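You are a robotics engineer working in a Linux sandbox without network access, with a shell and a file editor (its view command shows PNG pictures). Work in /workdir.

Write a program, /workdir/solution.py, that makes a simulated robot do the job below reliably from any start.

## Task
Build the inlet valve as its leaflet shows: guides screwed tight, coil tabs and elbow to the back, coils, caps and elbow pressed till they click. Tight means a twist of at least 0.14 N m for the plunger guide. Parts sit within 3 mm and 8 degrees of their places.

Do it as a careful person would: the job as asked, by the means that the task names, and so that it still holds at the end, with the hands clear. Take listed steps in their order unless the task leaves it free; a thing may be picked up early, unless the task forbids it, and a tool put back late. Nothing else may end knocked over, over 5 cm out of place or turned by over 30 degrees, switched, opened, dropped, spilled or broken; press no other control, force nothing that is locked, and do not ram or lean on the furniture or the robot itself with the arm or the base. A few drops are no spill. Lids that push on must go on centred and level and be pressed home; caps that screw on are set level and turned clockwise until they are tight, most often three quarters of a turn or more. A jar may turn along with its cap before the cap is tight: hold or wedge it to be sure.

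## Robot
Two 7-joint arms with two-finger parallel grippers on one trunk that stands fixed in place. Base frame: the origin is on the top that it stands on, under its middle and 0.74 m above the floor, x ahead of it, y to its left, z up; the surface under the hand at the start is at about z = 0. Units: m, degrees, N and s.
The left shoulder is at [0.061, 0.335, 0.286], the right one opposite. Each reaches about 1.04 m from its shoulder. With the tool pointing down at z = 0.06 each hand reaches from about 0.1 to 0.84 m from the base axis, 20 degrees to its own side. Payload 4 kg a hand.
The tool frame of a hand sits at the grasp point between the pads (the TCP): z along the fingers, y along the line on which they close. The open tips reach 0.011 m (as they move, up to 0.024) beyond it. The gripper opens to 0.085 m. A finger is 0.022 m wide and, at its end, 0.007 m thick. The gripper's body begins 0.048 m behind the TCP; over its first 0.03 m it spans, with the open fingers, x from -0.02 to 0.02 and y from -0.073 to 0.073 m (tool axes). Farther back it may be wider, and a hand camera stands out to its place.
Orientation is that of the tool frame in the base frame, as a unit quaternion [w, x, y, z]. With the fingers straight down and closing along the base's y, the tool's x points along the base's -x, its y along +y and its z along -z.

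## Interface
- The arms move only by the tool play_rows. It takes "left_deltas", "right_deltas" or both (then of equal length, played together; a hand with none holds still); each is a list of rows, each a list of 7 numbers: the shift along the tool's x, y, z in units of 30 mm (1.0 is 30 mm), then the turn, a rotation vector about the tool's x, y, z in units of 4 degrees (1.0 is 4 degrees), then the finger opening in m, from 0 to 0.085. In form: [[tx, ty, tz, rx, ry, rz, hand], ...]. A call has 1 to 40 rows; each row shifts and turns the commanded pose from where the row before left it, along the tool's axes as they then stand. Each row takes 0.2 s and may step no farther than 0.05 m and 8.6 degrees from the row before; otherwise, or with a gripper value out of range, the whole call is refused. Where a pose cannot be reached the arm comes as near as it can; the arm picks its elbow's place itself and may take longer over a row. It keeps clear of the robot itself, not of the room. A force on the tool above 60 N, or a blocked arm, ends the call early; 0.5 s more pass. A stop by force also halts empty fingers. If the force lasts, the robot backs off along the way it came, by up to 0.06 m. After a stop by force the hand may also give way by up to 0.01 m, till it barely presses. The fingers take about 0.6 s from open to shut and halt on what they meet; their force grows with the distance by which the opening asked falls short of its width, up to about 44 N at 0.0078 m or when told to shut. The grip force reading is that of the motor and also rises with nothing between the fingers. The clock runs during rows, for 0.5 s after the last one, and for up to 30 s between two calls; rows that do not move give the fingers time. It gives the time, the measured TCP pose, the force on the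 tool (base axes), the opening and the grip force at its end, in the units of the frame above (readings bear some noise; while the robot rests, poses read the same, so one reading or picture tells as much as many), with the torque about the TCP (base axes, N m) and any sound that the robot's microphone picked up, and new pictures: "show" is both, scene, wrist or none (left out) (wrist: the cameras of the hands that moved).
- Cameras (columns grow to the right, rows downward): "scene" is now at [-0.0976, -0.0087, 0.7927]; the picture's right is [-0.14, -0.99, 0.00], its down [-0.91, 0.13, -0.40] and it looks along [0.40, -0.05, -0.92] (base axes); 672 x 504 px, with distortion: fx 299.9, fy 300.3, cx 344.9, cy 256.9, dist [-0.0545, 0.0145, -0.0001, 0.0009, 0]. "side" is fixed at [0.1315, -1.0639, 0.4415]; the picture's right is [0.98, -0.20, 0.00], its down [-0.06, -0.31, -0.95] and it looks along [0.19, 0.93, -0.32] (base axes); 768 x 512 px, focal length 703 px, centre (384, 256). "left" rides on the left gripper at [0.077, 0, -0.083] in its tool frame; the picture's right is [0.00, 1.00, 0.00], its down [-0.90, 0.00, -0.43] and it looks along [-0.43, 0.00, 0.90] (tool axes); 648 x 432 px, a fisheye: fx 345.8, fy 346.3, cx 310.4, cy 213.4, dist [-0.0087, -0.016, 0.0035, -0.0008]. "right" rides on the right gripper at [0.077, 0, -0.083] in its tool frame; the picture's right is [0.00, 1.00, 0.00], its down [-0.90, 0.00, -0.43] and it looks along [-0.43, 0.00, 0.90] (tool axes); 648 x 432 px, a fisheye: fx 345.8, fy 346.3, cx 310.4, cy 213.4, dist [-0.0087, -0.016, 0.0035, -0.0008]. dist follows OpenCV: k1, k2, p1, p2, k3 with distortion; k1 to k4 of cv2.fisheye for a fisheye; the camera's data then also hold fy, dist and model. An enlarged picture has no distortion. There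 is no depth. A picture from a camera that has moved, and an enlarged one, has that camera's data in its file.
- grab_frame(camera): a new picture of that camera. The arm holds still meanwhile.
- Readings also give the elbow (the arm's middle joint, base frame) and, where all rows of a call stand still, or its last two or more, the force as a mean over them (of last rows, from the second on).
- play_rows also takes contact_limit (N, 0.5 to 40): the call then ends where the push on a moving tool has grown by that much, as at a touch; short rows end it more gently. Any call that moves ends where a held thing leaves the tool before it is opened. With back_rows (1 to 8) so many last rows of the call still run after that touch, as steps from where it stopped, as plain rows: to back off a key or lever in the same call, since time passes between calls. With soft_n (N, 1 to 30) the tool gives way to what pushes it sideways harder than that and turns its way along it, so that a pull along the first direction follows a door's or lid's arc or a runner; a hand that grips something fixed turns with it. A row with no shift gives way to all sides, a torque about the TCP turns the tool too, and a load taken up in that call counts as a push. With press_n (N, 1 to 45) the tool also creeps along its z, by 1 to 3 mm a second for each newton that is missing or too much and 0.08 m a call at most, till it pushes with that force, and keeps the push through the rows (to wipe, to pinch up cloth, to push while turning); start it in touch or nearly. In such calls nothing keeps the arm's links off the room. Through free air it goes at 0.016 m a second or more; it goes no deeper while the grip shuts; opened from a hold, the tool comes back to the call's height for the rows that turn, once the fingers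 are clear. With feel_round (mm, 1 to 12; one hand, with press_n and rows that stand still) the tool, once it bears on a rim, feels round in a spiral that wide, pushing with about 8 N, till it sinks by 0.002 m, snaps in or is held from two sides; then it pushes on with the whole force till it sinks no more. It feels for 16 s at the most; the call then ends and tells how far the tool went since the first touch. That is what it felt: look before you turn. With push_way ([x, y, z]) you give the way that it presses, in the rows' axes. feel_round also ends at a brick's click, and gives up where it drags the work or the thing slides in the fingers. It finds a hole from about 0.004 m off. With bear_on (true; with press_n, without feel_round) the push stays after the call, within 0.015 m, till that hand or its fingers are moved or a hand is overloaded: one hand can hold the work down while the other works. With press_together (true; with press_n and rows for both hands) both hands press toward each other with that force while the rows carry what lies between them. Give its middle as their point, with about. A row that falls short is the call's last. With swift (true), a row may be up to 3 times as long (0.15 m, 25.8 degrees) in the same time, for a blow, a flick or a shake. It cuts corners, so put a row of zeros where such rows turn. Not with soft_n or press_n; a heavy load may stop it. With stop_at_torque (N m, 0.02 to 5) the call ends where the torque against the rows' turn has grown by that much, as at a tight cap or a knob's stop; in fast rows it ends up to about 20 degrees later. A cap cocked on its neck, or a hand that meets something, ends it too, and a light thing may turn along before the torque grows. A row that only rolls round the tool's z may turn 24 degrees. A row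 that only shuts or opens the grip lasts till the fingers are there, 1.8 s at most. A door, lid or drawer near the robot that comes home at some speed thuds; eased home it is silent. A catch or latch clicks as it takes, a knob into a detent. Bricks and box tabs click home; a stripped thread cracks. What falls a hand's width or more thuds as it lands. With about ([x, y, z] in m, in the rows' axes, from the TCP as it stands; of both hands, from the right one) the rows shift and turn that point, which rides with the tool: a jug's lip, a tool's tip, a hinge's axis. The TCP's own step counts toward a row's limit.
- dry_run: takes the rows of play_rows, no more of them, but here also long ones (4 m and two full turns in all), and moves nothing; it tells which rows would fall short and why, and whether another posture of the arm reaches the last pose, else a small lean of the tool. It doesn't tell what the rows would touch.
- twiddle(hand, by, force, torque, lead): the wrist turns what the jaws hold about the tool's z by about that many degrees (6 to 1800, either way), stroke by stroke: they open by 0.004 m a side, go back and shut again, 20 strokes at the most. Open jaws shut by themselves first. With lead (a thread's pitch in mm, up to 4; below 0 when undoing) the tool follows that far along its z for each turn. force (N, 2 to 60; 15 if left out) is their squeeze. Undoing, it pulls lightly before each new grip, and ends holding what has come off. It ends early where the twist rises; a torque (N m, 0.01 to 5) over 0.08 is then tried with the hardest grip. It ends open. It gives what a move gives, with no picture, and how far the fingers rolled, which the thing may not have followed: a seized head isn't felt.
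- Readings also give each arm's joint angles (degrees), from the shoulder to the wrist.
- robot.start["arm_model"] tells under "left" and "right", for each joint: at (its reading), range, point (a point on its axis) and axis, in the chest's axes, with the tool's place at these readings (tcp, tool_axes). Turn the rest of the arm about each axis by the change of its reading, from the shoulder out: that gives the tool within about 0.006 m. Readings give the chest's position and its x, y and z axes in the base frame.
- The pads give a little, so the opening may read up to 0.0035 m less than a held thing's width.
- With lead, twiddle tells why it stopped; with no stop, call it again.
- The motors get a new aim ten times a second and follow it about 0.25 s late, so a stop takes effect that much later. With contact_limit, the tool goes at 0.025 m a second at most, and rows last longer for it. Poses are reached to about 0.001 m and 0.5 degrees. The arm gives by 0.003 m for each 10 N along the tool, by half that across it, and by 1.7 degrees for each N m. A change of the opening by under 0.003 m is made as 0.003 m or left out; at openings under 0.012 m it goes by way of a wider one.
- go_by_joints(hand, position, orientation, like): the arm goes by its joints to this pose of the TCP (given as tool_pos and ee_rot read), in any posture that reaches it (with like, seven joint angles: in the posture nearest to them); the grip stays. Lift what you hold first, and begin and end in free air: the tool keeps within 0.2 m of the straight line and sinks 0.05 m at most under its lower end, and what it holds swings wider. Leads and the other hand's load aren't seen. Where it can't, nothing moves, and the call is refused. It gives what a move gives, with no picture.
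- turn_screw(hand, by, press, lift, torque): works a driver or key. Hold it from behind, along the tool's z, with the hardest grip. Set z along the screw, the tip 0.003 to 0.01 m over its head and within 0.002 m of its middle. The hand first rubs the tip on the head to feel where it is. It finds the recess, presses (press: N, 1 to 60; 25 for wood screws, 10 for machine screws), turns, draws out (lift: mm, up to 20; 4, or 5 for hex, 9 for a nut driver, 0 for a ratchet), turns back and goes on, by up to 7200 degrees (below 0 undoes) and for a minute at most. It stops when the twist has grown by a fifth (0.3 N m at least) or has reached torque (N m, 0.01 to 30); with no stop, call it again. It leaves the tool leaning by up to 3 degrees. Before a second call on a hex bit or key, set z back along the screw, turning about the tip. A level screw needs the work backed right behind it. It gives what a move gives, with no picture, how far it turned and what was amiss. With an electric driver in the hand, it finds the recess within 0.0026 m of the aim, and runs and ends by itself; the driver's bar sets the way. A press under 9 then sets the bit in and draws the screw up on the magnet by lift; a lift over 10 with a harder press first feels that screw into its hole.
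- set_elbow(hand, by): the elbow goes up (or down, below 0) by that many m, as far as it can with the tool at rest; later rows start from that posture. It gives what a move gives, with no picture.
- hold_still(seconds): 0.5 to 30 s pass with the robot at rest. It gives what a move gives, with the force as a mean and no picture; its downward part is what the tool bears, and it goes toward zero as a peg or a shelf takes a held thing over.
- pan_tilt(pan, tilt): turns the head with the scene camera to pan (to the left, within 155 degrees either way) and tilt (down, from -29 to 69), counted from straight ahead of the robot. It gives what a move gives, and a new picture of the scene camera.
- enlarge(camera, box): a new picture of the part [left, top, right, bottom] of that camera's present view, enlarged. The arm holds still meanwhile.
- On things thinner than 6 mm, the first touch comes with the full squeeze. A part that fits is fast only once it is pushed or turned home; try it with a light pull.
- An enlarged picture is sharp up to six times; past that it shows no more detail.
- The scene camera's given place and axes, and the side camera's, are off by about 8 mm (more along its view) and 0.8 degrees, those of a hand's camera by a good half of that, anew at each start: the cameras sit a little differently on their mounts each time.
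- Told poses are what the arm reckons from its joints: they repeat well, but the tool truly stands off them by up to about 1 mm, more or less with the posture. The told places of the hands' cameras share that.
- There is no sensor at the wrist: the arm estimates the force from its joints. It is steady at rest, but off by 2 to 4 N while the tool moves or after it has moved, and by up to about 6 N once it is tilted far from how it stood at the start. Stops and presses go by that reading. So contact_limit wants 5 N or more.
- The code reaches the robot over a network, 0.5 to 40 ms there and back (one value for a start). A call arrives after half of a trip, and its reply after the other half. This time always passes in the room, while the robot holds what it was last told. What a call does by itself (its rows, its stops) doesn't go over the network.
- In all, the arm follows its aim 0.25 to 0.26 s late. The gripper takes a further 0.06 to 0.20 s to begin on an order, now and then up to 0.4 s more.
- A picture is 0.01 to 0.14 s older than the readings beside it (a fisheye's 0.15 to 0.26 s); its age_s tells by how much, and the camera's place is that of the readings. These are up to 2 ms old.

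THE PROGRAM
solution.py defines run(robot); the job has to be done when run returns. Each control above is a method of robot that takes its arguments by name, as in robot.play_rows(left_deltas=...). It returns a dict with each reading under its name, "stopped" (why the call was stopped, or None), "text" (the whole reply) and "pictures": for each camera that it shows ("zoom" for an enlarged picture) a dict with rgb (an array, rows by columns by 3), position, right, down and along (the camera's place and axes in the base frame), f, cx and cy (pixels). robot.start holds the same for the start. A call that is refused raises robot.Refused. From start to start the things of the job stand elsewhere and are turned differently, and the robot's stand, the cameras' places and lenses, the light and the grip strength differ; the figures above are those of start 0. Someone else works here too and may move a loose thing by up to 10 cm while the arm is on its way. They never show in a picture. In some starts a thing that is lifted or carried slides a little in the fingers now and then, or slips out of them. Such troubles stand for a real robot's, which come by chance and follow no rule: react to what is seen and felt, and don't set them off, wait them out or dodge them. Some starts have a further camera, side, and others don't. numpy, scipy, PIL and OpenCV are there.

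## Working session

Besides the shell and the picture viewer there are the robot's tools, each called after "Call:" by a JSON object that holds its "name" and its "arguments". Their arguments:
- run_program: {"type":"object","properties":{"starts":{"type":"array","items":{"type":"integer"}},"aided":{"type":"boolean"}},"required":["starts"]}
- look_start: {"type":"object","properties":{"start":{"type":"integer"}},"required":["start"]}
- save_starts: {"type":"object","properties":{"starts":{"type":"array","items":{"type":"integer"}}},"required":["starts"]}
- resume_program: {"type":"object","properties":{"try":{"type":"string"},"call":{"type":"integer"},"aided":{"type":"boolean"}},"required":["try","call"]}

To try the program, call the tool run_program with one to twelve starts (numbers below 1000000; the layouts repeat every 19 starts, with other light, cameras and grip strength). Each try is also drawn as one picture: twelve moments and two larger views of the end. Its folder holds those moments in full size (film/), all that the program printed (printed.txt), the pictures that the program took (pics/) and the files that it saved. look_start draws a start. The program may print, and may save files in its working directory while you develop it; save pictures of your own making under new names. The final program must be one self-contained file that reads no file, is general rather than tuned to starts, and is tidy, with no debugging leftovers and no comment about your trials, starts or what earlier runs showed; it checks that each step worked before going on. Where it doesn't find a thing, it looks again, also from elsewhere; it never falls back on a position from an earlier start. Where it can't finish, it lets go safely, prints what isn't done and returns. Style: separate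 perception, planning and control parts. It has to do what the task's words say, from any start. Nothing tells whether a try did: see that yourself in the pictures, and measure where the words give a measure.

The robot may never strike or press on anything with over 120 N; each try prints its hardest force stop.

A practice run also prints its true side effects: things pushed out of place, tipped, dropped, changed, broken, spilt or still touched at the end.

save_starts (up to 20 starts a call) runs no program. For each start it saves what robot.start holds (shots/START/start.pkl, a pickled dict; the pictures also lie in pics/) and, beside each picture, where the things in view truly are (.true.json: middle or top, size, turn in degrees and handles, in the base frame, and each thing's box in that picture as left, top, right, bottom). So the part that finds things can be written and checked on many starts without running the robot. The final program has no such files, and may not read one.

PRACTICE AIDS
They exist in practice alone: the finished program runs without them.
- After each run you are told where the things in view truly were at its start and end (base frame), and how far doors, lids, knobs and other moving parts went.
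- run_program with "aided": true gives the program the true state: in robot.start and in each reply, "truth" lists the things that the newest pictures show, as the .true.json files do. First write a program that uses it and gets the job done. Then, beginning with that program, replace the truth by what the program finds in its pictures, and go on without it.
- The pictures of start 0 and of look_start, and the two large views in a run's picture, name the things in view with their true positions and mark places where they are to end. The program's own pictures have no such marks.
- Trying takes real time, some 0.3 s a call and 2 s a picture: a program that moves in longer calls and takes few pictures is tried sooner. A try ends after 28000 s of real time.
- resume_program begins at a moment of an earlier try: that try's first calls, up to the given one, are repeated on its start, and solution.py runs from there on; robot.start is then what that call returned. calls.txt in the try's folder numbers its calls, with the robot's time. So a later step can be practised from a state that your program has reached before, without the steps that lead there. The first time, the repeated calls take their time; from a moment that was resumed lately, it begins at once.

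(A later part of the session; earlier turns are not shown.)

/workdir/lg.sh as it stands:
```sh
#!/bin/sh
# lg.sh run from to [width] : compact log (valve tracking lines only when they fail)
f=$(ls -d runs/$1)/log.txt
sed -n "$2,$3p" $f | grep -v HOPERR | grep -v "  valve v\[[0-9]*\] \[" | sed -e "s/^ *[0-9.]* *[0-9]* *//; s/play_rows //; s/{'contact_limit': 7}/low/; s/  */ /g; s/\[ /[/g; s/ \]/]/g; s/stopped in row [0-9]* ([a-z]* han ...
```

Call:
{"name": "run_program", "arguments": {"starts": [341,342,343,344,345,348,352,353]}}

```text
start 341: the program ran to its end; ended at 1755 s after 936 calls; force stops 0; side effects: none; picture: runs/046_start341/film.png
truly, at the start (base frame, m): valve diaphragm middle [0.141, -0.034, 0.008], turned -2.0 degrees; steel plunger middle [0.153, -0.198, 0.015], turned -105.0 degrees; filter screen middle [0.408, 0.345, 0.021], turned 34.0 degrees; valve diaphragm middle [0.401, 0.018, 0.019], turned 130.0 degrees; steel plunger middle [0.314, 0.452, 0.026], turned -56.0 degrees; filter screen middle [0.346, -0.019, 0.021], turned 172.0 degrees; plunger guide middle [0.171, 0.156, 0.018], turned 48.0 degrees; red coil middle [0.266, -0.152, 0.027], turned -78.0 degrees; red dust cap middle [0.135, 0.257, 0.017], turned 165.0 degrees; plunger guide middle [0.258, -0.213, 0.025], turned 7.0 degrees; blue coil middle [0.441, 0.208, 0.027], turned -157.0 degrees; blue dust cap middle [0.361, -0.164, 0.028], turned 3.0 degrees; outlet elbow middle [0.439, 0.128, 0.02], turned -40.0 degrees; valve job board middle [0.341, 0.12, 0.017], turned -90.0 degrees; valve body middle [0.271, 0.12, 0.034], turned -90.0 degrees; valve leaflet middle [0.615, -0.15, 0.133], turned -89.0 degrees
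truly, at the end (base frame, m): valve diaphragm middle [0.287, 0.085, 0.059], turned -2.0 degrees; steel plunger middle [0.287, 0.085, 0.073], turned -104.0 degrees; filter screen middle [0.239, 0.085, 0.056], turned 34.0 degrees; valve diaphragm middle [0.287, 0.153, 0.059], turned 130.0 degrees; steel plunger middle [0.287, 0.153, 0.073], turned -56.0 degrees; filter screen middle [0.239, 0.154, 0.055], turned 174.0 degrees; plunger guide middle [0.287, 0.154, 0.078], turned -150.0 degrees; red coil middle [0.296, 0.154, 0.086], turned -90.0 degrees; red dust cap middle [0.239, 0.154, 0.052], turned 104.0 degrees; plunger guide middle [0.287, 0.086, 0.078], turned -106.0 degrees; blue coil middle [0.295, 0.085, 0.086], turned -92.0 degrees; blue dust cap middle [0.239, 0.086, 0.052], turned 4.0 degrees; outlet elbow middle [0.331, 0.12, 0.052], turned -90.0 degrees
Setback: the right arm was stopped on its way: stopped (right hand): the held thing left the tool; the commanded pose is now the measured one.
Setback: the red cap is not where it was.
The valve is built.

start 342: the program ran to its end; ended at 2099 s after 1134 calls; force stops 0; side effects: none; picture: runs/046_start342/film.png
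truly, at the start (base frame, m): valve diaphragm middle [0.273, 0.237, 0.019], turned -95.0 degrees; steel plunger middle [0.16, -0.281, 0.015], turned 48.0 degrees; filter screen middle [0.308, 0.066, 0.021], turned -56.0 degrees; valve diaphragm middle [0.362, -0.375, 0.019], turned 84.0 degrees; steel plunger middle [0.329, 0.266, 0.026], turned -127.0 degrees; filter screen middle [0.308, -0.409, 0.021], turned -177.0 degrees; plunger guide middle [0.119, 0.158, 0.014], turned 165.0 degrees; red coil middle [0.22, -0.393, 0.027], turned 109.0 degrees; red dust cap middle [0.254, 0.081, 0.028], turned 127.0 degrees; plunger guide middle [0.261, -0.227, 0.025], turned -69.0 degrees; blue coil middle [0.328, 0.209, 0.027], turned 95.0 degrees; blue dust cap middle [0.374, -0.148, 0.028], turned -80.0 degrees; outlet elbow middle [0.404, -0.092, 0.02], turned 104.0 degrees; valve leaflet middle [0.62, -0.374, 0.133], turned -89.0 degrees; valve job board middle [0.341, -0.08, 0.017], turned -90.0 degrees; valve body middle [0.271, -0.08, 0.034], turned -90.0 degrees
truly, at the end (base frame, m): valve diaphragm middle [0.287, -0.046, 0.059], turned -96.0 degrees; steel plunger middle [0.286, -0.114, 0.073], turned 47.0 degrees; filter screen middle [0.239, -0.114, 0.055], turned -56.0 degrees; valve diaphragm middle [0.287, -0.114, 0.059], turned 83.0 degrees; steel plunger middle [0.287, -0.046, 0.073], turned -128.0 degrees; filter screen middle [0.239, -0.046, 0.055], turned 153.0 degrees; plunger guide middle [0.287, -0.114, 0.078], turned -90.0 degrees; red coil middle [0.296, -0.046, 0.086], turned -90.0 degrees; red dust cap middle [0.239, -0.046, 0.052], turned 128.0 degrees; plunger guide middle [0.287, -0.046, 0.078], turned -169.0 degrees; blue coil middle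 [0.295, -0.114, 0.086], turned -91.0 degrees; blue dust cap middle [0.239, -0.114, 0.052], turned -80.0 degrees; outlet elbow middle [0.331, -0.08, 0.052], turned -89.0 degrees
The valve is built.

start 343: the program ran to its end; ended at 1684 s after 883 calls; force stops 0; side effects: none; picture: runs/046_start343/film.png
truly, at the start (base frame, m): valve diaphragm middle [0.259, 0.273, 0.019], turned -165.0 degrees; steel plunger middle [0.166, -0.135, 0.004], turned -90.0 degrees; filter screen middle [0.31, 0.276, 0.021], turned 25.0 degrees; valve diaphragm middle [0.333, -0.13, 0.019], turned 8.0 degrees; steel plunger middle [0.312, 0.22, 0.026], turned -29.0 degrees; filter screen middle [0.401, -0.225, 0.021], turned 7.0 degrees; plunger guide middle [0.26, 0.123, 0.025], turned -3.0 degrees; red coil middle [0.15, -0.317, 0.016], turned 99.0 degrees; red dust cap middle [0.164, 0.111, 0.017], turned 57.0 degrees; plunger guide middle [0.282, -0.172, 0.025], turned -88.0 degrees; blue coil middle [0.426, -0.041, 0.027], turned -30.0 degrees; blue dust cap middle [0.299, -0.361, 0.028], turned -22.0 degrees; outlet elbow middle [0.451, 0.134, 0.02], turned 69.0 degrees; valve leaflet middle [0.617, -0.287, 0.133], turned -90.0 degrees; valve job board middle [0.341, -0.03, 0.017], turned -90.0 degrees; valve body middle [0.271, -0.03, 0.034], turned -90.0 degrees
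truly, at the end (base frame, m): valve diaphragm middle [0.288, 0.004, 0.059], turned -165.0 degrees; steel plunger middle [0.287, -0.064, 0.073], turned 151.0 degrees; filter screen middle [0.24, 0.004, 0.055], turned 25.0 degrees; valve diaphragm middle [0.287, -0.064, 0.059], turned 10.0 degrees; steel plunger middle [0.288, 0.003, 0.073], turned -29.0 degrees; filter screen middle [0.24, -0.064, 0.055], turned 8.0 degrees; plunger guide middle [0.287, -0.064, 0.078], turned -156.0 degrees; red coil middle [0.296, 0.004, 0.086], turned -90.0 degrees; red dust cap middle [0.24, 0.004, 0.052], turned 57.0 degrees; plunger guide middle [0.288, 0.004, 0.078], turned 80.0 degrees; blue coil middle [0.296, -0.064, 0.086], turned -91.0 degrees; blue dust cap middle [0.239, -0.064, 0.052], turned -34.0 degrees; outlet elbow middle [0.331, -0.031, 0.052], turned -91.0 degrees
The valve is built.

start 344: the program ran to its end; ended at 1793 s after 965 calls; force stops 0; side effects: none; picture: runs/046_start344/film.png
truly, at the start (base frame, m): valve diaphragm middle [0.137, 0.24, 0.008], turned -95.0 degrees; steel plunger middle [0.149, 0.035, 0.015], turned 160.0 degrees; filter screen middle [0.433, 0.241, 0.021], turned -36.0 degrees; valve diaphragm middle [0.367, -0.092, 0.019], turned -50.0 degrees; steel plunger middle [0.29, 0.403, 0.026], turned -8.0 degrees; filter screen middle [0.335, -0.262, 0.021], turned 90.0 degrees; plunger guide middle [0.161, 0.151, 0.014], turned 113.0 degrees; red coil middle [0.276, -0.059, 0.027], turned -166.0 degrees; red dust cap middle [0.237, 0.211, 0.028], turned -80.0 degrees; plunger guide middle [0.107, -0.136, 0.014], turned 22.0 degrees; blue coil middle [0.432, 0.058, 0.027], turned 117.0 degrees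; blue dust cap middle [0.286, -0.178, 0.028], turned -42.0 degrees; outlet elbow middle [0.398, 0.141, 0.02], turned -120.0 degrees; valve body middle [0.271, 0.07, 0.034], turned -90.0 degrees; valve job board middle [0.341, 0.07, 0.017], turned -90.0 degrees; valve leaflet middle [0.62, -0.196, 0.133], turned -90.0 degrees
truly, at the end (base frame, m): valve diaphragm middle [0.287, 0.104, 0.059], turned -96.0 degrees; steel plunger middle [0.286, 0.036, 0.073], turned 156.0 degrees; filter screen middle [0.239, 0.036, 0.056], turned -37.0 degrees; valve diaphragm middle [0.287, 0.036, 0.059], turned -51.0 degrees; steel plunger middle [0.287, 0.105, 0.073], turned -22.0 degrees; filter screen middle [0.24, 0.104, 0.055], turned 135.0 degrees; plunger guide middle [0.287, 0.036, 0.078], turned -87.0 degrees; red coil middle [0.296, 0.104, 0.086], turned -89.0 degrees; red dust cap middle [0.239, 0.104, 0.052], turned -80.0 degrees; plunger guide middle [0.287, 0.104, 0.078], turned -67.0 degrees; blue coil middle [0.295, 0.036, 0.086], turned -90.0 degrees; blue dust cap middle [0.239, 0.036, 0.052], turned -42.0 degrees; outlet elbow middle [0.331, 0.07, 0.052], turned -90.0 degrees
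The valve is built.

start 345: the program ran to its end; ended at 1798 s after 971 calls; force stops 0; side effects: none; picture: runs/046_start345/film.png
truly, at the start (base frame, m): valve diaphragm middle [0.165, -0.065, 0.008], turned -124.0 degrees; steel plunger middle [0.264, -0.269, 0.026], turned -109.0 degrees; filter screen middle [0.387, 0.05, 0.021], turned -52.0 degrees; valve diaphragm middle [0.346, -0.249, 0.019], turned 145.0 degrees; steel plunger middle [0.394, 0.108, 0.026], turned 83.0 degrees; filter screen middle [0.403, -0.058, 0.021], turned -140.0 degrees; plunger guide middle [0.154, 0.23, 0.014], turned 50.0 degrees; red coil middle [0.282, -0.116, 0.027], turned 171.0 degrees; red dust cap middle [0.13, 0.117, 0.017], turned -56.0 degrees; plunger guide middle [0.114, -0.16, 0.014], turned -139.0 degrees; blue coil middle [0.293, 0.33, 0.027], turned -164.0 degrees; blue dust cap middle [0.352, -0.115, 0.028], turned -96.0 degrees; outlet elbow middle [0.367, 0.279, 0.02], turned -60.0 degrees; valve leaflet middle [0.611, -0.25, 0.133], turned -90.0 degrees; valve job board middle [0.341, 0.02, 0.017], turned -90.0 degrees; valve body middle [0.271, 0.02, 0.034], turned -90.0 degrees
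truly, at the end (base frame, m): valve diaphragm middle [0.287, 0.054, 0.059], turned -124.0 degrees; steel plunger middle [0.287, 0.054, 0.073], turned -109.0 degrees; filter screen middle [0.239, -0.014, 0.055], turned -53.0 degrees; valve diaphragm middle [0.287, -0.013, 0.059], turned 151.0 degrees; steel plunger middle [0.287, -0.013, 0.073], turned 82.0 degrees; filter screen middle [0.239, 0.054, 0.055], turned -141.0 degrees; plunger guide middle [0.287, 0.054, 0.078], turned -136.0 degrees; red coil middle [0.295, 0.054, 0.086], turned -90.0 degrees; red dust cap middle [0.239, 0.055, 0.052], turned -57.0 degrees; plunger guide middle [0.287, -0.014, 0.078], turned 123.0 degrees; blue coil middle [0.295, -0.014, 0.086], turned -91.0 degrees; blue dust cap middle [0.239, -0.013, 0.052], turned -97.0 degrees; outlet elbow middle [0.331, 0.02, 0.052], turned -92.0 degrees
Setback: the diaphragm is not where it was.
Setback: the guide did not come up.
The valve is built.

start 348: the program ran to its end; ended at 1621 s after 865 calls; force stops 0; side effects: none; picture: runs/046_start348/film.png
truly, at the start (base frame, m): valve diaphragm middle [0.185, 0.244, 0.019], turned 172.0 degrees; steel plunger middle [0.149, 0.001, 0.015], turned 28.0 degrees; filter screen middle [0.446, 0.154, 0.021], turned -159.0 degrees; valve diaphragm middle [0.374, -0.093, 0.019], turned 12.0 degrees; steel plunger middle [0.29, 0.111, 0.026], turned -15.0 degrees; filter screen middle [0.389, -0.229, 0.021], turned -121.0 degrees; plunger guide middle [0.159, 0.076, 0.014], turned -53.0 degrees; red coil middle [0.153, -0.12, 0.016], turned 175.0 degrees; red dust cap middle [0.129, 0.185, 0.017], turned -7.0 degrees; plunger guide middle [0.18, -0.264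, 0.018], turned -11.0 degrees; blue coil middle [0.375, 0.297, 0.027], turned 103.0 degrees; blue dust cap middle [0.342, -0.273, 0.028], turned -96.0 degrees; outlet elbow middle [0.391, 0.225, 0.02], turned 114.0 degrees; valve leaflet middle [0.621, -0.253, 0.133], turned -90.0 degrees; valve job board middle [0.341, 0.02, 0.017], turned -90.0 degrees; valve body middle [0.271, 0.02, 0.034], turned -90.0 degrees
truly, at the end (base frame, m): valve diaphragm middle [0.287, 0.054, 0.059], turned 173.0 degrees; steel plunger middle [0.288, -0.014, 0.073], turned 29.0 degrees; filter screen middle [0.239, -0.013, 0.055], turned -160.0 degrees; valve diaphragm middle [0.287, -0.014, 0.059], turned 11.0 degrees; steel plunger middle [0.287, 0.055, 0.073], turned -16.0 degrees; filter screen middle [0.24, 0.054, 0.055], turned -120.0 degrees; plunger guide middle [0.287, -0.014, 0.078], turned -109.0 degrees; red coil middle [0.296, 0.054, 0.086], turned -90.0 degrees; red dust cap middle [0.239, 0.054, 0.052], turned -8.0 degrees; plunger guide middle [0.287, 0.054, 0.078], turned 94.0 degrees; blue coil middle [0.295, -0.014, 0.086], turned -91.0 degrees; blue dust cap middle [0.239, -0.014, 0.052], turned -97.0 degrees; outlet elbow middle [0.331, 0.02, 0.052], turned -90.0 degrees
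The valve is built.

start 352: the program ran to its end; ended at 1871 s after 999 calls; force stops 0; side effects: none; picture: runs/046_start352/film.png
truly, at the start (base frame, m): valve diaphragm middle [0.151, 0.28, 0.009], turned 84.0 degrees; steel plunger middle [0.169, -0.16, 0.015], turned 84.0 degrees; filter screen middle [0.31, 0.321, 0.021], turned -92.0 degrees; valve diaphragm middle [0.364, -0.096, 0.019], turned -104.0 degrees; steel plunger middle [0.364, 0.277, 0.026], turned 24.0 degrees; filter screen middle [0.349, -0.256, 0.021], turned 146.0 degrees; plunger guide middle [0.238, 0.386, 0.025], turned -113.0 degrees; red coil middle [0.266, -0.205, 0.027], turned -42.0 degrees; red dust cap middle [0.146, 0.328, 0.016], turned 84.0 degrees; plunger guide middle [0.143, 0.001, 0.014], turned -158.0 degrees; blue coil middle [0.431, 0.291, 0.027], turned 179.0 degrees; blue dust cap middle [0.415, -0.024, 0.028], turned -111.0 degrees; outlet elbow middle [0.311, 0.26, 0.02], turned -140.0 degrees; valve body middle [0.271, 0.07, 0.034], turned -90.0 degrees; valve job board middle [0.341, 0.07, 0.017], turned -90.0 degrees; valve leaflet middle [0.617, -0.19, 0.133], turned -90.0 degrees
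truly, at the end (base frame, m): valve diaphragm middle [0.288, 0.104, 0.059], turned 5.0 degrees; steel plunger middle [0.287, 0.036, 0.073], turned 84.0 degrees; filter screen middle [0.24, 0.104, 0.055], turned -90.0 degrees; valve diaphragm middle [0.287, 0.036, 0.059], turned -105.0 degrees; steel plunger middle [0.287, 0.104, 0.073], turned 23.0 degrees; filter screen middle [0.24, 0.036, 0.055], turned 160.0 degrees; plunger guide middle [0.287, 0.036, 0.078], turned 124.0 degrees; red coil middle [0.296, 0.104, 0.086], turned -88.0 degrees; red dust cap middle [0.239, 0.104, 0.052], turned -111.0 degrees; plunger guide middle [0.287, 0.104, 0.078], turned -135.0 degrees; blue coil middle [0.296, 0.036, 0.086], turned -90.0 degrees; blue dust cap middle [0.239, 0.036, 0.052], turned -112.0 degrees; outlet elbow middle [0.331, 0.07, 0.052], turned -88.0 degrees
The valve is built.

start 353: the program ran to its end; ended at 1821 s after 975 calls; force stops 0; side effects: none; picture: runs/046_start353/film.png
truly, at the start (base frame, m): valve diaphragm middle [0.144, 0.312, 0.008], turned 26.0 degrees; steel plunger middle [0.265, 0.231, 0.026], turned -42.0 degrees; filter screen middle [0.401, 0.195, 0.021], turned 5.0 degrees; valve diaphragm middle [0.365, -0.115, 0.019], turned -77.0 degrees; steel plunger middle [0.349, 0.353, 0.026], turned -100.0 degrees; filter screen middle [0.3, -0.085, 0.021], turned -173.0 degrees; plunger guide middle [0.125, 0.07, 0.014], turned 158.0 degrees; red coil middle [0.275, -0.17, 0.027], turned 93.0 degrees; red dust cap middle [0.153, 0.383, 0.016], turned 91.0 degrees; plunger guide middle [0.141, -0.021, 0.014], turned -67.0 degrees; blue coil middle [0.438, 0.111, 0.027], turned -50.0 degrees; blue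 dust cap middle [0.351, -0.232, 0.028], turned 167.0 degrees; outlet elbow middle [0.412, 0.046, 0.02], turned -161.0 degrees; valve leaflet middle [0.621, -0.179, 0.133], turned -90.0 degrees; valve job board middle [0.341, 0.07, 0.017], turned -90.0 degrees; valve body middle [0.271, 0.07, 0.034], turned -90.0 degrees
truly, at the end (base frame, m): valve diaphragm middle [0.287, 0.035, 0.059], turned 27.0 degrees; steel plunger middle [0.287, 0.035, 0.073], turned -44.0 degrees; filter screen middle [0.239, 0.103, 0.055], turned 5.0 degrees; valve diaphragm middle [0.287, 0.104, 0.059], turned -77.0 degrees; steel plunger middle [0.287, 0.104, 0.073], turned -101.0 degrees; filter screen middle [0.239, 0.036, 0.055], turned -173.0 degrees; plunger guide middle [0.287, 0.104, 0.078], turned -116.0 degrees; red coil middle [0.296, 0.104, 0.086], turned -90.0 degrees; red dust cap middle [0.239, 0.104, 0.052], turned 30.0 degrees; plunger guide middle [0.287, 0.036, 0.078], turned -86.0 degrees; blue coil middle [0.296, 0.036, 0.086], turned -90.0 degrees; blue dust cap middle [0.239, 0.036, 0.052], turned 168.0 degrees; outlet elbow middle [0.331, 0.07, 0.052], turned -87.0 degrees
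Setback: the diaphragm is not where it was.
Setback: the fingers met the guide (blue seat) on their way down.
The valve is built.
```

```bash
cd /workdir; for d in runs/045_* runs/046_*; do echo "$d clicks $(grep -c 'HEARD.*\(snap\|click\)' $d/log.txt) other: $(grep -o 'HEARD.*' $d/log.txt | grep -v 'snap\|click' | sed 's/rolled.*//' | sort | uniq -c | tr '\n' ';') twist $(grep 'grip 43.4 ' $d/log.txt | sed 's/.*dT //' | tr '\n' ' ')"; done; n=$(grep -n "SETBACK the fingers met" runs/046_start353/log.txt | cut -d: -f1); ./lg.sh 046_start353 $((n-22)) $((n+32)) 210
```

```text
runs/045_start333 clicks 5 other:  twist 0.01 0.06 0.30 0.25 0.38 0.01 0.62 0.60 0.52 
runs/045_start334 clicks 5 other:  twist -0.01 0.15 0.27 0.02 0.62 0.26 -0.02 0.65 0.32 0.52 
runs/045_start335 clicks 5 other:  twist -0.01 0.16 0.24 0.27 0.37 -0.01 0.10 0.41 -0.05 0.29 0.25 
runs/045_start336 clicks 5 other:  twist -0.01 0.41 0.66 0.56 0.01 0.13 0.34 0.17 0.26 0.49 
runs/045_start337 clicks 5 other:  twist 0.02 0.36 0.54 0.41 0.01 0.37 0.35 0.40 
runs/045_start338 clicks 5 other:       1 HEARD thud ; twist 0.03 0.31 0.31 0.23 0.33 -0.01 0.59 0.13 0.50 0.13 0.20 0.58 
runs/045_start339 clicks 5 other:  twist 0.00 0.14 0.25 0.23 0.42 0.39 -0.01 0.37 0.48 0.44 
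runs/045_start340 clicks 5 other:  twist -0.01 0.37 0.41 0.37 0.00 0.58 0.43 0.68 
runs/046_start341 clicks 5 other:  twist 0.00 0.35 0.49 0.48 0.00 0.33 0.33 0.44 
runs/046_start342 clicks 5 other:  twist 0.01 0.44 0.34 0.48 0.01 0.25 0.01 0.38 0.24 
runs/046_start343 clicks 5 other:  twist -0.01 0.64 0.22 0.46 0.56 0.02 0.66 0.53 0.58 
runs/046_start344 clicks 5 other:  twist -0.01 0.36 0.35 0.68 0.01 0.56 0.51 0.69 
runs/046_start345 clicks 5 other:  twist 0.01 0.35 0.49 0.35 0.01 0.50 0.21 0.58 0.32 
runs/046_start348 clicks 5 other:  twist -0.05 0.53 0.47 0.47 0.01 0.40 0.54 0.42 
runs/046_start352 clicks 5 other:  twist 0.00 0.51 0.39 0.57 0.01 0.39 -0.04 0.23 0.13 0.14 0.58 0.35 
runs/046_start353 clicks 5 other:  twist 0.00 0.37 0.42 0.50 0.01 0.00 0.59 0.31 0.52 
load v[96] [-0.3 1.1 -0.2] 0 0.71 
#496 r low [287.8 36.2 104.7] F [-1 0.8 0.4] Tz 0.02 w 13.2 g 39.4 STOP 
lower [0.5 0.1 -5.8 -0 0 0.1]
load v[97] [0.3 -0.2 0.2] 1 0.68 
engaged True [0.1 4.4] [0.6 0.]
grip 29.1 -> 29.3 g 0.1 F [-0.9 1.7 -0.4] Tz -0.02 dT 0.04
grip 22.1 -> 22.1 g 0.1 F [-2.8 -1.9 -0.1] Tz -0.08 dT -0.02
#508 r low [287.4 34.9 105.5] F [0.8 2 1.5] Tz 0.16 w 22.1 g 0.1 
lower [-0.2 -0.3 0.5 0.2 0.2 0.1]
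grip 10.1 -> 13.2 g 17.3 F [-0.8 2.8 0.4] Tz 0.13 dT 0.03
#510 r {press_n: 6, stop_at_torque: 0.3} [287.5 35.4 105.3] F [-0.8 0.3 7.3] Tz 0.09 w 13.2 g 17.0 
SWIVEL right twiddle [96 43 -60 108 46 56 175.] [36.2 -39.8 589.9]
#511 r twiddle {by: 1260, force: 20, torque: 0.15, lead: 1.5} [287.3 35.8 101.8] F [-0.2 -0.7 -0.3] Tz 0.02 w 19.9 g 0.0 rolled 950.0
#512 r twiddle {by: 1260, force: 20, torque: 0.15, lead: 1.5} [287.6 36 101.5] F [-0.2 -0.9 0.2] Tz -0.02 w 19.9 g 0.1 STOP the twist at the wrist rose to the torque asked for rolled 22.0
grip 25.1 -> 24.8 g 0.0 F [-0.3 -0.8 0.2] Tz -0.02 dT 0.00
grip 43.4 -> 43.9 g 0.1 F [1 1.3 -3.4] Tz 0.01 dT 0.01
#522 r low [287.2 35.9 122.3] F [-2.1 -0.1 -1.4] Tz 0.0 w 43.9 g 0.0 STOP 
lower [0.3 -0.3 -44.8 -0.1 -0.2 0.2]
!!! SETBACK the fingers met the guide (blue seat) on their way down call 522
=== DO guide (blue seat) attempt 1 call 523 MB 429
seated v[100, 101] guide@[287.7 34.8 77.3] sup 0.53 sh 0.44 
misfit [0.1 0.3] [0.1 0.]
grip 22.1 -> 21.6 g 0.0 F [-1.4 -0.3 2.4] Tz 0.09 dT 0.00
#536 r low [286.3 35.1 105.9] F [-0.3 -0.5 -1.4] Tz 0.18 w 21.6 g 0.1 
lower [0.3 0.4 -0.1 -0.1 -0.3 -0.1]
grip 10.1 -> 12.7 g 17.1 F [-1.7 2.9 -1.6] Tz 0.13 dT 0.05
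#538 r {press_n: 6, stop_at_torque: 0.3} [287.1 35.6 103.5] F [-0.5 0.5 5.5] Tz -0.01 w 12.7 g 22.1 
#539 r twiddle {by: 1260, force: 20, torque: 0.15, lead: 1.5} [287.1 35.4 103.4] F [-2.1 -0.8 -0.5] Tz 0.14 w 19.9 g 0.0 STOP the twist at the wrist rose to the torque asked for rolled 1.0
grip 25.1 -> 24.8 g 0.0 F [-2 -0.9 -0.4] Tz 0.12 dT 0.02
grip 43.4 -> 43.9 g 0.0 F [-0.5 0.7 -1.6] Tz -0.09 dT 0.00
#548 r low [287.7 35 78.5] F [-1.1 -0.4 -0.3] Tz 0.09 w 43.9 g 0.1 
lower [0 0.2 -1.2 0.4 -0.1 0.1]
grip 29.9 -> 36.0 g 43.4 F [-1.8 0.7 3.5] Tz 0.03 dT 0.01
grip 43.4 -> 43.9 g 0.1 F [0.3 -1 -1.] Tz -0.05 dT 0.59
grip 29.9 -> 35.5 g 43.5 F [-0.2 -1.7 -0.9] Tz 0.1 dT -0.03
grip 43.4 -> 43.2 g 0.0 F [-1.2 -0.1 -0.9] Tz 0.03 dT 0.31
grip 29.9 -> 36.0 g 43.5 F [-2.4 -1.5 1.2] Tz 0.0 dT -0.04
grip 43.4 -> 44.4 g 0.0 F [0.5 0.4 -0.5] Tz -0.07 dT 0.52
seated v[104, 105] guide@[288.3 34.5 77.4] sup 0.55 sh 0.46 
misfit [0.1 0.1] [0.4 0.]
=== DO red coil (red seat) attempt 0 call 570 MB 429
study v[106, 107] red coil@[275.7 -171.3 27.] tilt 0 hd -178 sup 0.43 sh 0.50
plan left final True lean 0/0 open 48.0/48.0 cost 0.9 goal [288.1 102.4 69.7] grip [0 0 30.9] 
grip 48.0 -> 48.4 g 0.0 F [0.7 -1.4 1.1] Tz 0.1 dT 0.00
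hoverfit v[108] [-1.2 0.8 0.] 0.77 was 0.43
```

View /workdir/runs/046_start353/film.png

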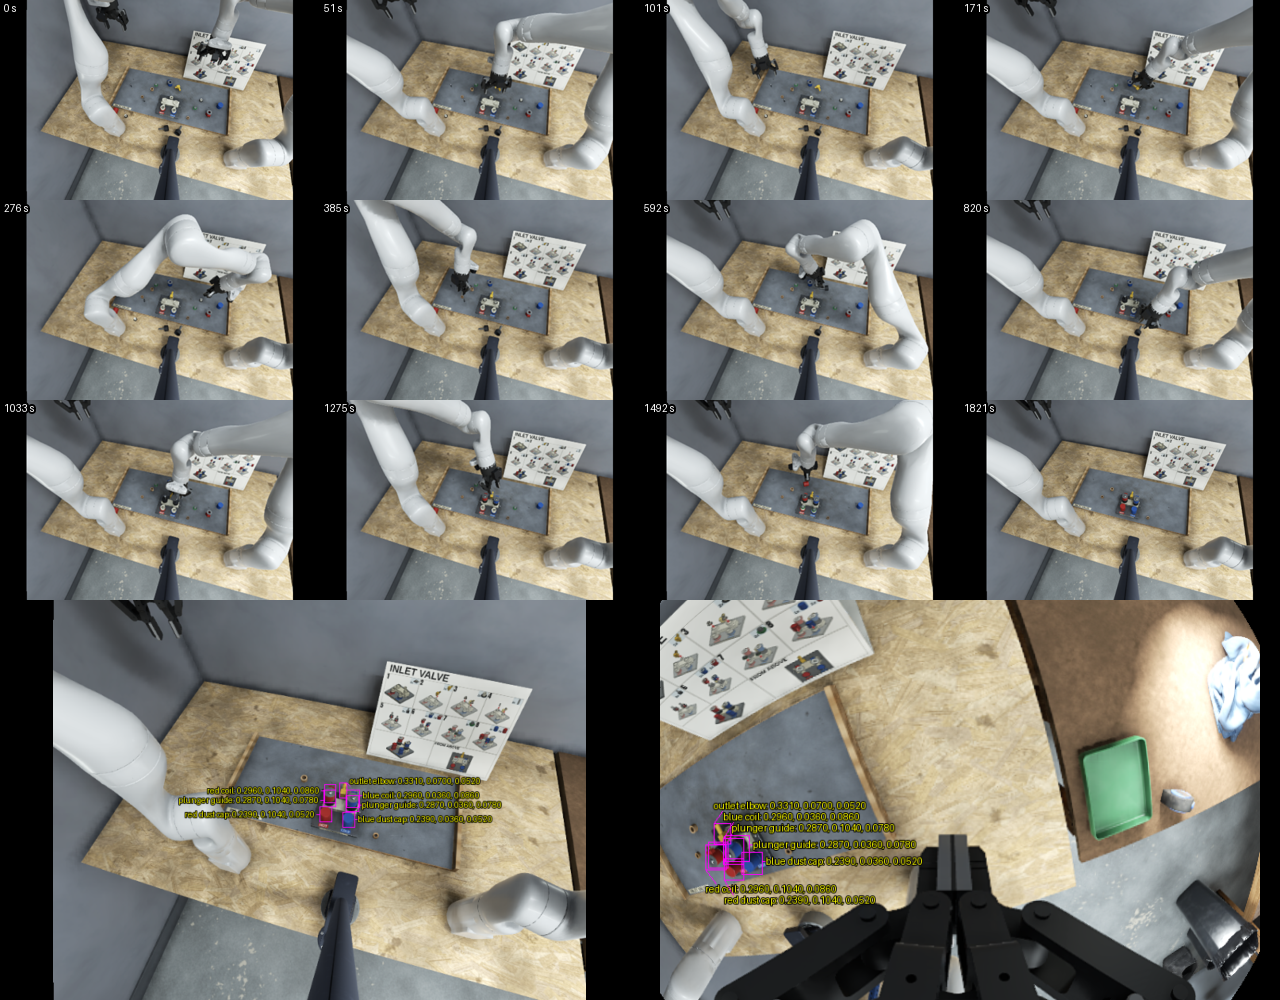

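```bash
cd /workdir && cat src/0_head.py; sed -n 1,130p src/a_geometry.py; cat src/e_kinematics.py src/f_planning.py
```

```text
"""Builds the inlet valve as its leaflet shows.

The hand cameras find the valve and the parts by fitting models to their pictures. Each part is
taken, turned over or stood up if need be, set in, fastened and checked before the next one.
After a setback the hands are cleared and things are looked at anew.
"""

import contextlib
import copy
import dataclasses
import functools
import itertools

import cv2
import numpy as np
from scipy.optimize import least_squares
from scipy.spatial.transform import Rotation


# ======================================================================================
# Geometry: rigid frames (4 x 4 matrices, metres) and the solids that models are made of
# ======================================================================================

MM = 0.001
UP = np.array([0.0, 0.0, 1.0])


def unit(v):
    v = np.asarray(v, float)
    return v / np.maximum(np.linalg.norm(v, axis=-1, keepdims=True), 1e-12)


def frame(rotation=None, position=(0.0, 0.0, 0.0)):
    result = np.eye(4)
    if rotation is not None:
        result[:3, :3] = rotation
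    result[:3, 3] = position
    return result


def shift(x=0.0, y=0.0, z=0.0):
    return frame(None, (x, y, z))


def turn(axis, degrees):
    """A turn about 'x', 'y', 'z' or a vector."""
    axis = np.eye(3)["xyz".index(axis)] if isinstance(axis, str) else unit(axis)
    return frame(Rotation.from_rotvec(axis * np.radians(degrees)).as_matrix())


def turns(axis, degrees):
    """A stack of frames, turned about 'x', 'y' or 'z' by each of the angles."""
    angles = np.radians(np.asarray(degrees, float))
    first, second = ("xyz".index(axis) + 1) % 3, ("xyz".index(axis) + 2) % 3
    result = np.tile(np.eye(4), angles.shape + (1, 1))
    result[..., first, first] = result[..., second, second] = np.cos(angles)
    result[..., second, first], result[..., first, second] = np.sin(angles), -np.sin(angles)
    return result


def shifts(vectors):
    """A stack of frames, shifted by each of the vectors."""
    result = np.tile(np.eye(4), np.shape(vectors)[:-1] + (1, 1))
    result[..., :3, 3] = vectors
    return result


def raised(poses, height):
    return shift(z=height) @ poses


def turn_onto(a, b):
    """The shortest turn that takes direction a to direction b."""
    axis = np.cross(a, b)
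    if np.linalg.norm(axis) < 1e-9:
        axis = np.cross(a, (0.3, 0.5, 0.8))
    return turn(axis, angle_between(a, b))


def angle_between(a, b):
    return np.degrees(np.arccos(np.clip(np.sum(unit(a) * unit(b), axis=-1), -1.0, 1.0)))


def wrapped(degrees):
    return (degrees + 180.0) % 360.0 - 180.0


def heading(pose):
    """The direction of a frame's x axis as seen from above, in degrees."""
    return np.degrees(np.arctan2(pose[..., 1, 0], pose[..., 0, 0]))


def uphill(pose):
    """The direction about a frame's own z axis that points most nearly up, in degrees."""
    return np.degrees(np.arctan2(pose[2, 1], pose[2, 0]))


def inverse(pose):
    return np.linalg.inv(pose)


def carry(pose, points):
    """Points taken through one frame, or through each of a stack of frames."""
    moved = points @ np.swapaxes(pose[..., :3, :3], -1, -2)
    return moved + (pose[:3, 3] if pose.ndim == 2 else pose[..., None, :3, 3])


def small_move(vector):
    """The frame for three shifts and a rotation vector."""
    return frame(Rotation.from_rotvec(vector[3:]).as_matrix(), vector[:3])


def move_between(a, b):
    """The shifts and the rotation vector that lead from frame a to frame b, in a's axes."""
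    step = inverse(a) @ b
    return np.concatenate([step[:3, 3], Rotation.from_matrix(step[:3, :3]).as_rotvec()])


def apart(a, b):
    """The distance and the angle in degrees between two frames."""
    move = move_between(a, b)
    return np.linalg.norm(move[:3]), np.degrees(np.linalg.norm(move[3:]))


def between(a, b, share):
    """The frame that lies a share of the straight way from a to b."""
    return a @ small_move(move_between(a, b) * share)


def ramp(value, zero, one):
    """Runs from 0 to 1 as the value goes from the one mark to the other."""
    return np.clip((value - zero) / (one - zero), 0.0, 1.0)


def spaced(low, high, step):
    """The middles of equal cells, none longer than step, between two values."""
    count = max(1, int(np.ceil(abs(high - low) / step)))
    return low + (np.arange(count) + 0.5) * (high - low) / count


class Turned:
    """A solid of revolution about the z axis.

    The outline is a closed loop of (radius, height) in mm that runs outward along the bottom
    and up the outside. A word among the corners names the paint of the stretches that follow.
    """



# ======================================================================================
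# Planning, part 1: what the arms can reach, where to look from, and routes
# ======================================================================================

class Kinematics:
    """An arm's joints and its tool's pose. Angles count in degrees about +z and +y in turn."""

    def __init__(self, model, chest):
        move, points, axes = chest, [], []
        for at, point, axis in zip(model["at"], np.array(model["point"]), np.array(model["axis"])):
            points.append(carry(move, point))
            axes.append(move[:3, :3] @ axis)
            move = move @ shifts(point) @ turn(axis, -at) @ shifts(-point)
        tool = move @ frame(np.array(model["tool_axes"]).T, model["tcp"])
        self.signs = np.sign(np.array(axes)[:, 1:].sum(1))
        self.shoulder = np.array([*points[0][:2], points[1][2]])
        self.upper, self.fore = points[3][2] - points[1][2], points[5][2] - points[3][2]
        self.aside, self.crank = points[5][1] - points[0][1], points[2][1] - points[0][1]
        self.hand = shifts(-points[5]) @ tool

    def pose(self, angles):
        base, lift, swivel, bend, twist, pitch, roll = np.moveaxis(angles, -1, 0)
        return (shifts(self.shoulder) @ turns("z", base) @ turns("y", lift) @ shift(y=self.crank)
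                @ turns("z", swivel) @ shift(0, self.aside - self.crank, self.upper) @ turns("y", bend)
                @ shift(z=self.fore) @ turns("z", twist) @ turns("y", pitch) @ turns("z", roll) @ self.hand)

    def postures(self, poses):
        """The angles for each pose with the elbow straight up, and the wrist folded one way and the other."""
        wrists = poses @ inverse(self.hand)
        x, y, z = np.moveaxis(wrists[..., :3, 3] - self.shoulder, -1, 0)
        out = np.sqrt(np.maximum(x * x + y * y - self.aside ** 2, 1e-6))
        base = np.degrees(np.arctan2(y, x) - np.arctan2(self.aside, out))
        cosine = (out * out + z * z - self.upper ** 2 - self.fore ** 2) / (2 * self.upper * self.fore)
        bend = np.arccos(np.clip(cosine, -1, 1))
        lift = np.arctan2(out, z) - np.arctan2(self.fore * np.sin(bend), self.upper + self.fore * np.cos(bend))
        rest = turns("y", -np.degrees(lift + bend)) @ turns("z", -base) @ wrists
        twist = np.degrees(np.arctan2(rest[..., 1, 2], rest[..., 0, 2]))
        pitch = np.degrees(np.arccos(np.clip(rest[..., 2, 2], -1, 1)))
        roll = np.degrees(np.arctan2(rest[..., 2, 1], -rest[..., 2, 0]))
        arm = [base, np.degrees(lift), 0 * base, np.degrees(bend)]
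        return np.stack([np.stack(arm + [twist, pitch, roll], -1),
                         np.stack(arm + [wrapped(twist + 180), -pitch, wrapped(roll + 180)], -1)], -2)

    def off_pole(self, angles):
        """How near the arm comes to the head's pole, seen from above."""
        base, lift, _, bend = np.moveaxis(np.radians(angles[..., :4]), -1, 0)
        way = np.stack([np.cos(base), np.sin(base)], -1)
        out = np.clip(-way @ self.shoulder[:2], 0, np.abs(self.upper * np.sin(lift) + self.fore * np.sin(lift + bend)))
        return np.linalg.norm(self.shoulder[:2] + out[..., None] * way, axis=-1)

    def awkwardness(self, angles):
        """About 0 for an easy posture, 1 and more near the joints' ends, infinite beyond them."""
        base, _, _, bend, twist, pitch, roll = np.moveaxis(np.abs(angles), -1, 0)
        elbow_out = self.upper * np.sin(np.radians(angles[..., :2])).prod(-1) * np.sign(self.shoulder[1])
        near = np.stack([ramp(base, 70, 120), ramp(bend, 132, 143), ramp(bend, 55, 15), ramp(twist, 80, 165),
                         ramp(pitch, 98, 114), ramp(roll, 130, 168), ramp(elbow_out, 0.14, 0.22),
                         ramp(self.off_pole(angles), 0.132, 0.1)])
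        return np.where(near.max(0) < 1, 2 * (near ** 2).sum(0) + 0.5 * ramp(pitch, 20, 0), np.inf)

    def burdens(self, *poses):
        """For each way of folding the wrist, how awkward it is to go through a few poses in turn."""
        postures = self.postures(np.stack(poses))
        costs, jumps = self.awkwardness(postures), np.abs(np.diff(postures, axis=0)).max((0, -1), initial=0) > 90
        return np.maximum(costs[-1], np.minimum(costs.max(0) + 8 * jumps, 8))

    def strain(self, poses, headroom=60 * MM):
        """How awkward it is to come down to each pose."""
        return self.burdens(raised(poses, headroom), poses).min(-1)

    def postures_after(self, first, *poses):
        """The angles for a pose from which the arm can go on through the others, the handiest first."""
        postures = self.postures(poses[0])
        costs = np.minimum(self.burdens(*poses), 20) + np.abs(postures - first).sum(1) / 200
        return [postures[i] for i in np.argsort(costs) if costs[i] < costs.min() + 4]

    def way(self, first, last, cleared):
        """Postures that lead from one to another in short hops, the last among them.

        The wrist's joints turn evenly, and the tool goes round the shoulder; cleared(poses) lifts it where needed.
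        The tool swings wider where the elbow would have to fold too far.
        """
        shares = np.linspace(0, 1, 2 + int(np.abs(last - first).max() / 40))[1:-1, None]
        ends = self.pose(np.array([first, last]))[:, :3, 3] - self.shoulder
        polar = np.stack([np.hypot(ends[:, 0], ends[:, 1]), np.arctan2(ends[:, 1], ends[:, 0]), ends[:, 2]], 1)
        out, around, up = (polar[0] + shares * (polar[1] - polar[0])).T
        angles = first + shares * (last - first)
        for _ in range(10):
            poses = self.pose(angles)
            poses[:, :3, 3] = self.shoulder + np.stack([out * np.cos(around), out * np.sin(around), up], 1)
            angles[:, :4] += 0.5 * (self.postures(cleared(poses))[:, 0, :4] - angles[:, :4])
        angles[:, 3] = np.minimum(angles[:, 3], max(138, first[3], last[3]))
        return [*angles, last]


class Dice:
    """Small random costs, so that a choice that has failed is not simply made again."""

    def __init__(self):
        self.random = np.random.default_rng(0)
        self.unrest = 0.0

    def __call__(self, count):
        return self.unrest * self.random.random(count)


@functools.lru_cache(maxsize=None)
def bare_hand(opening_mm):
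    return Cloud(hand_shape(opening_mm)[1])


def hand_cloud(opening, load=None):
    """Points all over the hand, and over the part that it carries (a Thing in the tool frame)."""
    if load is None:
        return bare_hand(round(opening / MM))
    return Cloud(np.vstack([hand_shape(round(opening / MM))[1], carry(load.pose, load.kind.model.skin(3 * MM)[0])]))


def lean(poses):
    """How far the tool points away from straight down."""
    return angle_between(poses[..., :3, 2], -UP)


def camera_place(tool):
    return (tool @ CAMERA_ON_TOOL)[..., :3, 3]


def share_hidden(blinds, target, size, eye):
    around = target + size * np.vstack([np.eye(3), -np.eye(3)[:2], np.zeros(3)]) / 2
    return np.mean(np.any([np.zeros(len(around))] + [
        model.hides(carry(inverse(pose), around), carry(inverse(pose), eye)) for model, pose in blinds], axis=0))


def vantage(arm, bench, target, distance, slant, seen_from, dice, size=20 * MM):
    """A tool pose from which the hand camera sees the target beside the fingers, and its cost.

    slant is the wanted angle between the line of sight and the vertical; seen_from lists the
    places of earlier views, which the new one should differ from.
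    """
    spot = carry(CAMERA_ON_TOOL, distance * turn("x", 12)[:3, 2])
    own_slant = angle_between(spot - CAMERA_ON_TOOL[:3, 3], UP)
    headings, slants = (grid.ravel() for grid in np.meshgrid(range(0, 360, 15), slant + np.arange(-24, 25, 12)))
    poses = shifts(target) @ turns("z", headings) @ turns("y", own_slant - slants) @ TOOL_DOWN @ shifts(-spot)
    eyes = camera_place(poses)
    cost = arm.kinematics.strain(poses, 0) + np.abs(slants - slant) / 20 + 2 * ramp(poses[:, 0, 3], 0.14, 0.04)
    cost += angle_between(poses[:, :3, 0], arm.pose[:3, 0]) / 200 + dice(len(poses))
    cost += 2 * ramp(-OUTWARD[arm.side] * target[1], 0.1, 0.3)     # far across, the told poses are less true
    for eye in seen_from:
        cost += 3 * ramp(angle_between(eyes - target, eye - target), 40, 0)
    cost[arm.cloud.clearance(poses, bench.obstacles(arm.side)) < 12 * MM] = np.inf
    tried, blinds = np.argsort(cost)[:16], bench.blinds(target, size)
    cost = cost[tried] + [3 * share_hidden(blinds, target, size, eye) for eye in eyes[tried]]
    return poses[tried[cost.argmin()]], cost.min()


def keeps_clear(cloud, poses, obstacles, room=12 * MM):
    """Whether the hand keeps this room to each obstacle, or about as much as it has at the ends of the poses."""
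    return all(gaps.min() >= min(room, gaps[0] - 1.5 * MM, gaps[-1] - 1.5 * MM)
               for gaps in (cloud.clearance(poses, [obstacle]) for obstacle in obstacles))


def routes(arm, bench, goals, floor, roundabout, leeway):
    """Free ways, as lists of postures, to a pose that is clear of a floor and leads on down through the goals.

    leeway is how far the hand may cut into the margin round the robot's own body.
    """
    kinematics, cloud, first = arm.kinematics, arm.cloud, arm.angles

    def cleared(poses):
        return shifts(np.maximum(floor - cloud.lowest(poses), 0)[..., None] * UP) @ poses

    def stops(last):
        yield [last]
        if not roundabout:
            return
        middle = (first + last) / 2
        for x, y in ((0.32, 0.05), (0.3, -0.1), (0.38, 0.2), (0.42, -0.15)):
            upright = kinematics.postures(cleared(shift(x, y * OUTWARD[arm.side]) @ TOOL_DOWN))[0]
            yield [np.array([*upright[:6], middle[6]]), last]
        yield [np.array([middle[0] / 2, -20, 0, 120, *middle[4:]]), last]

    for chain in itertools.chain(*zip(*map(stops, kinematics.postures_after(first, cleared(goals[0]), *goals)))):
        way = [first]
        for stop in chain:
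            way += kinematics.way(way[-1], stop, cleared)
        angles = np.vstack([np.linspace(a, b, 2 + int(np.abs(b - a).max() / 2)) for a, b in zip(way, way[1:])])
        poses = kinematics.pose(angles)
        if (cloud.clearance(raised(poses, -arm.sag), [thing.body for thing in bench.things]).min() > 12 * MM
                and keeps_clear(cloud, poses, bench.fixtures)
                and keeps_clear(cloud, poses, [(ROBOT[arm.side], np.eye(4))], -leeway)):
            yield way[1:]


def stepped(poses, stride, swing):
    """The poses after the first, with enough more between them to keep each step small."""
    result = []
    for a, b in zip(poses, poses[1:]):
        distance, angle = apart(a, b)
        count = max(1, int(np.ceil(max(distance / stride, angle / swing))))
        result += [between(a, b, (i + 1) / count) for i in range(count)]
    return result
```

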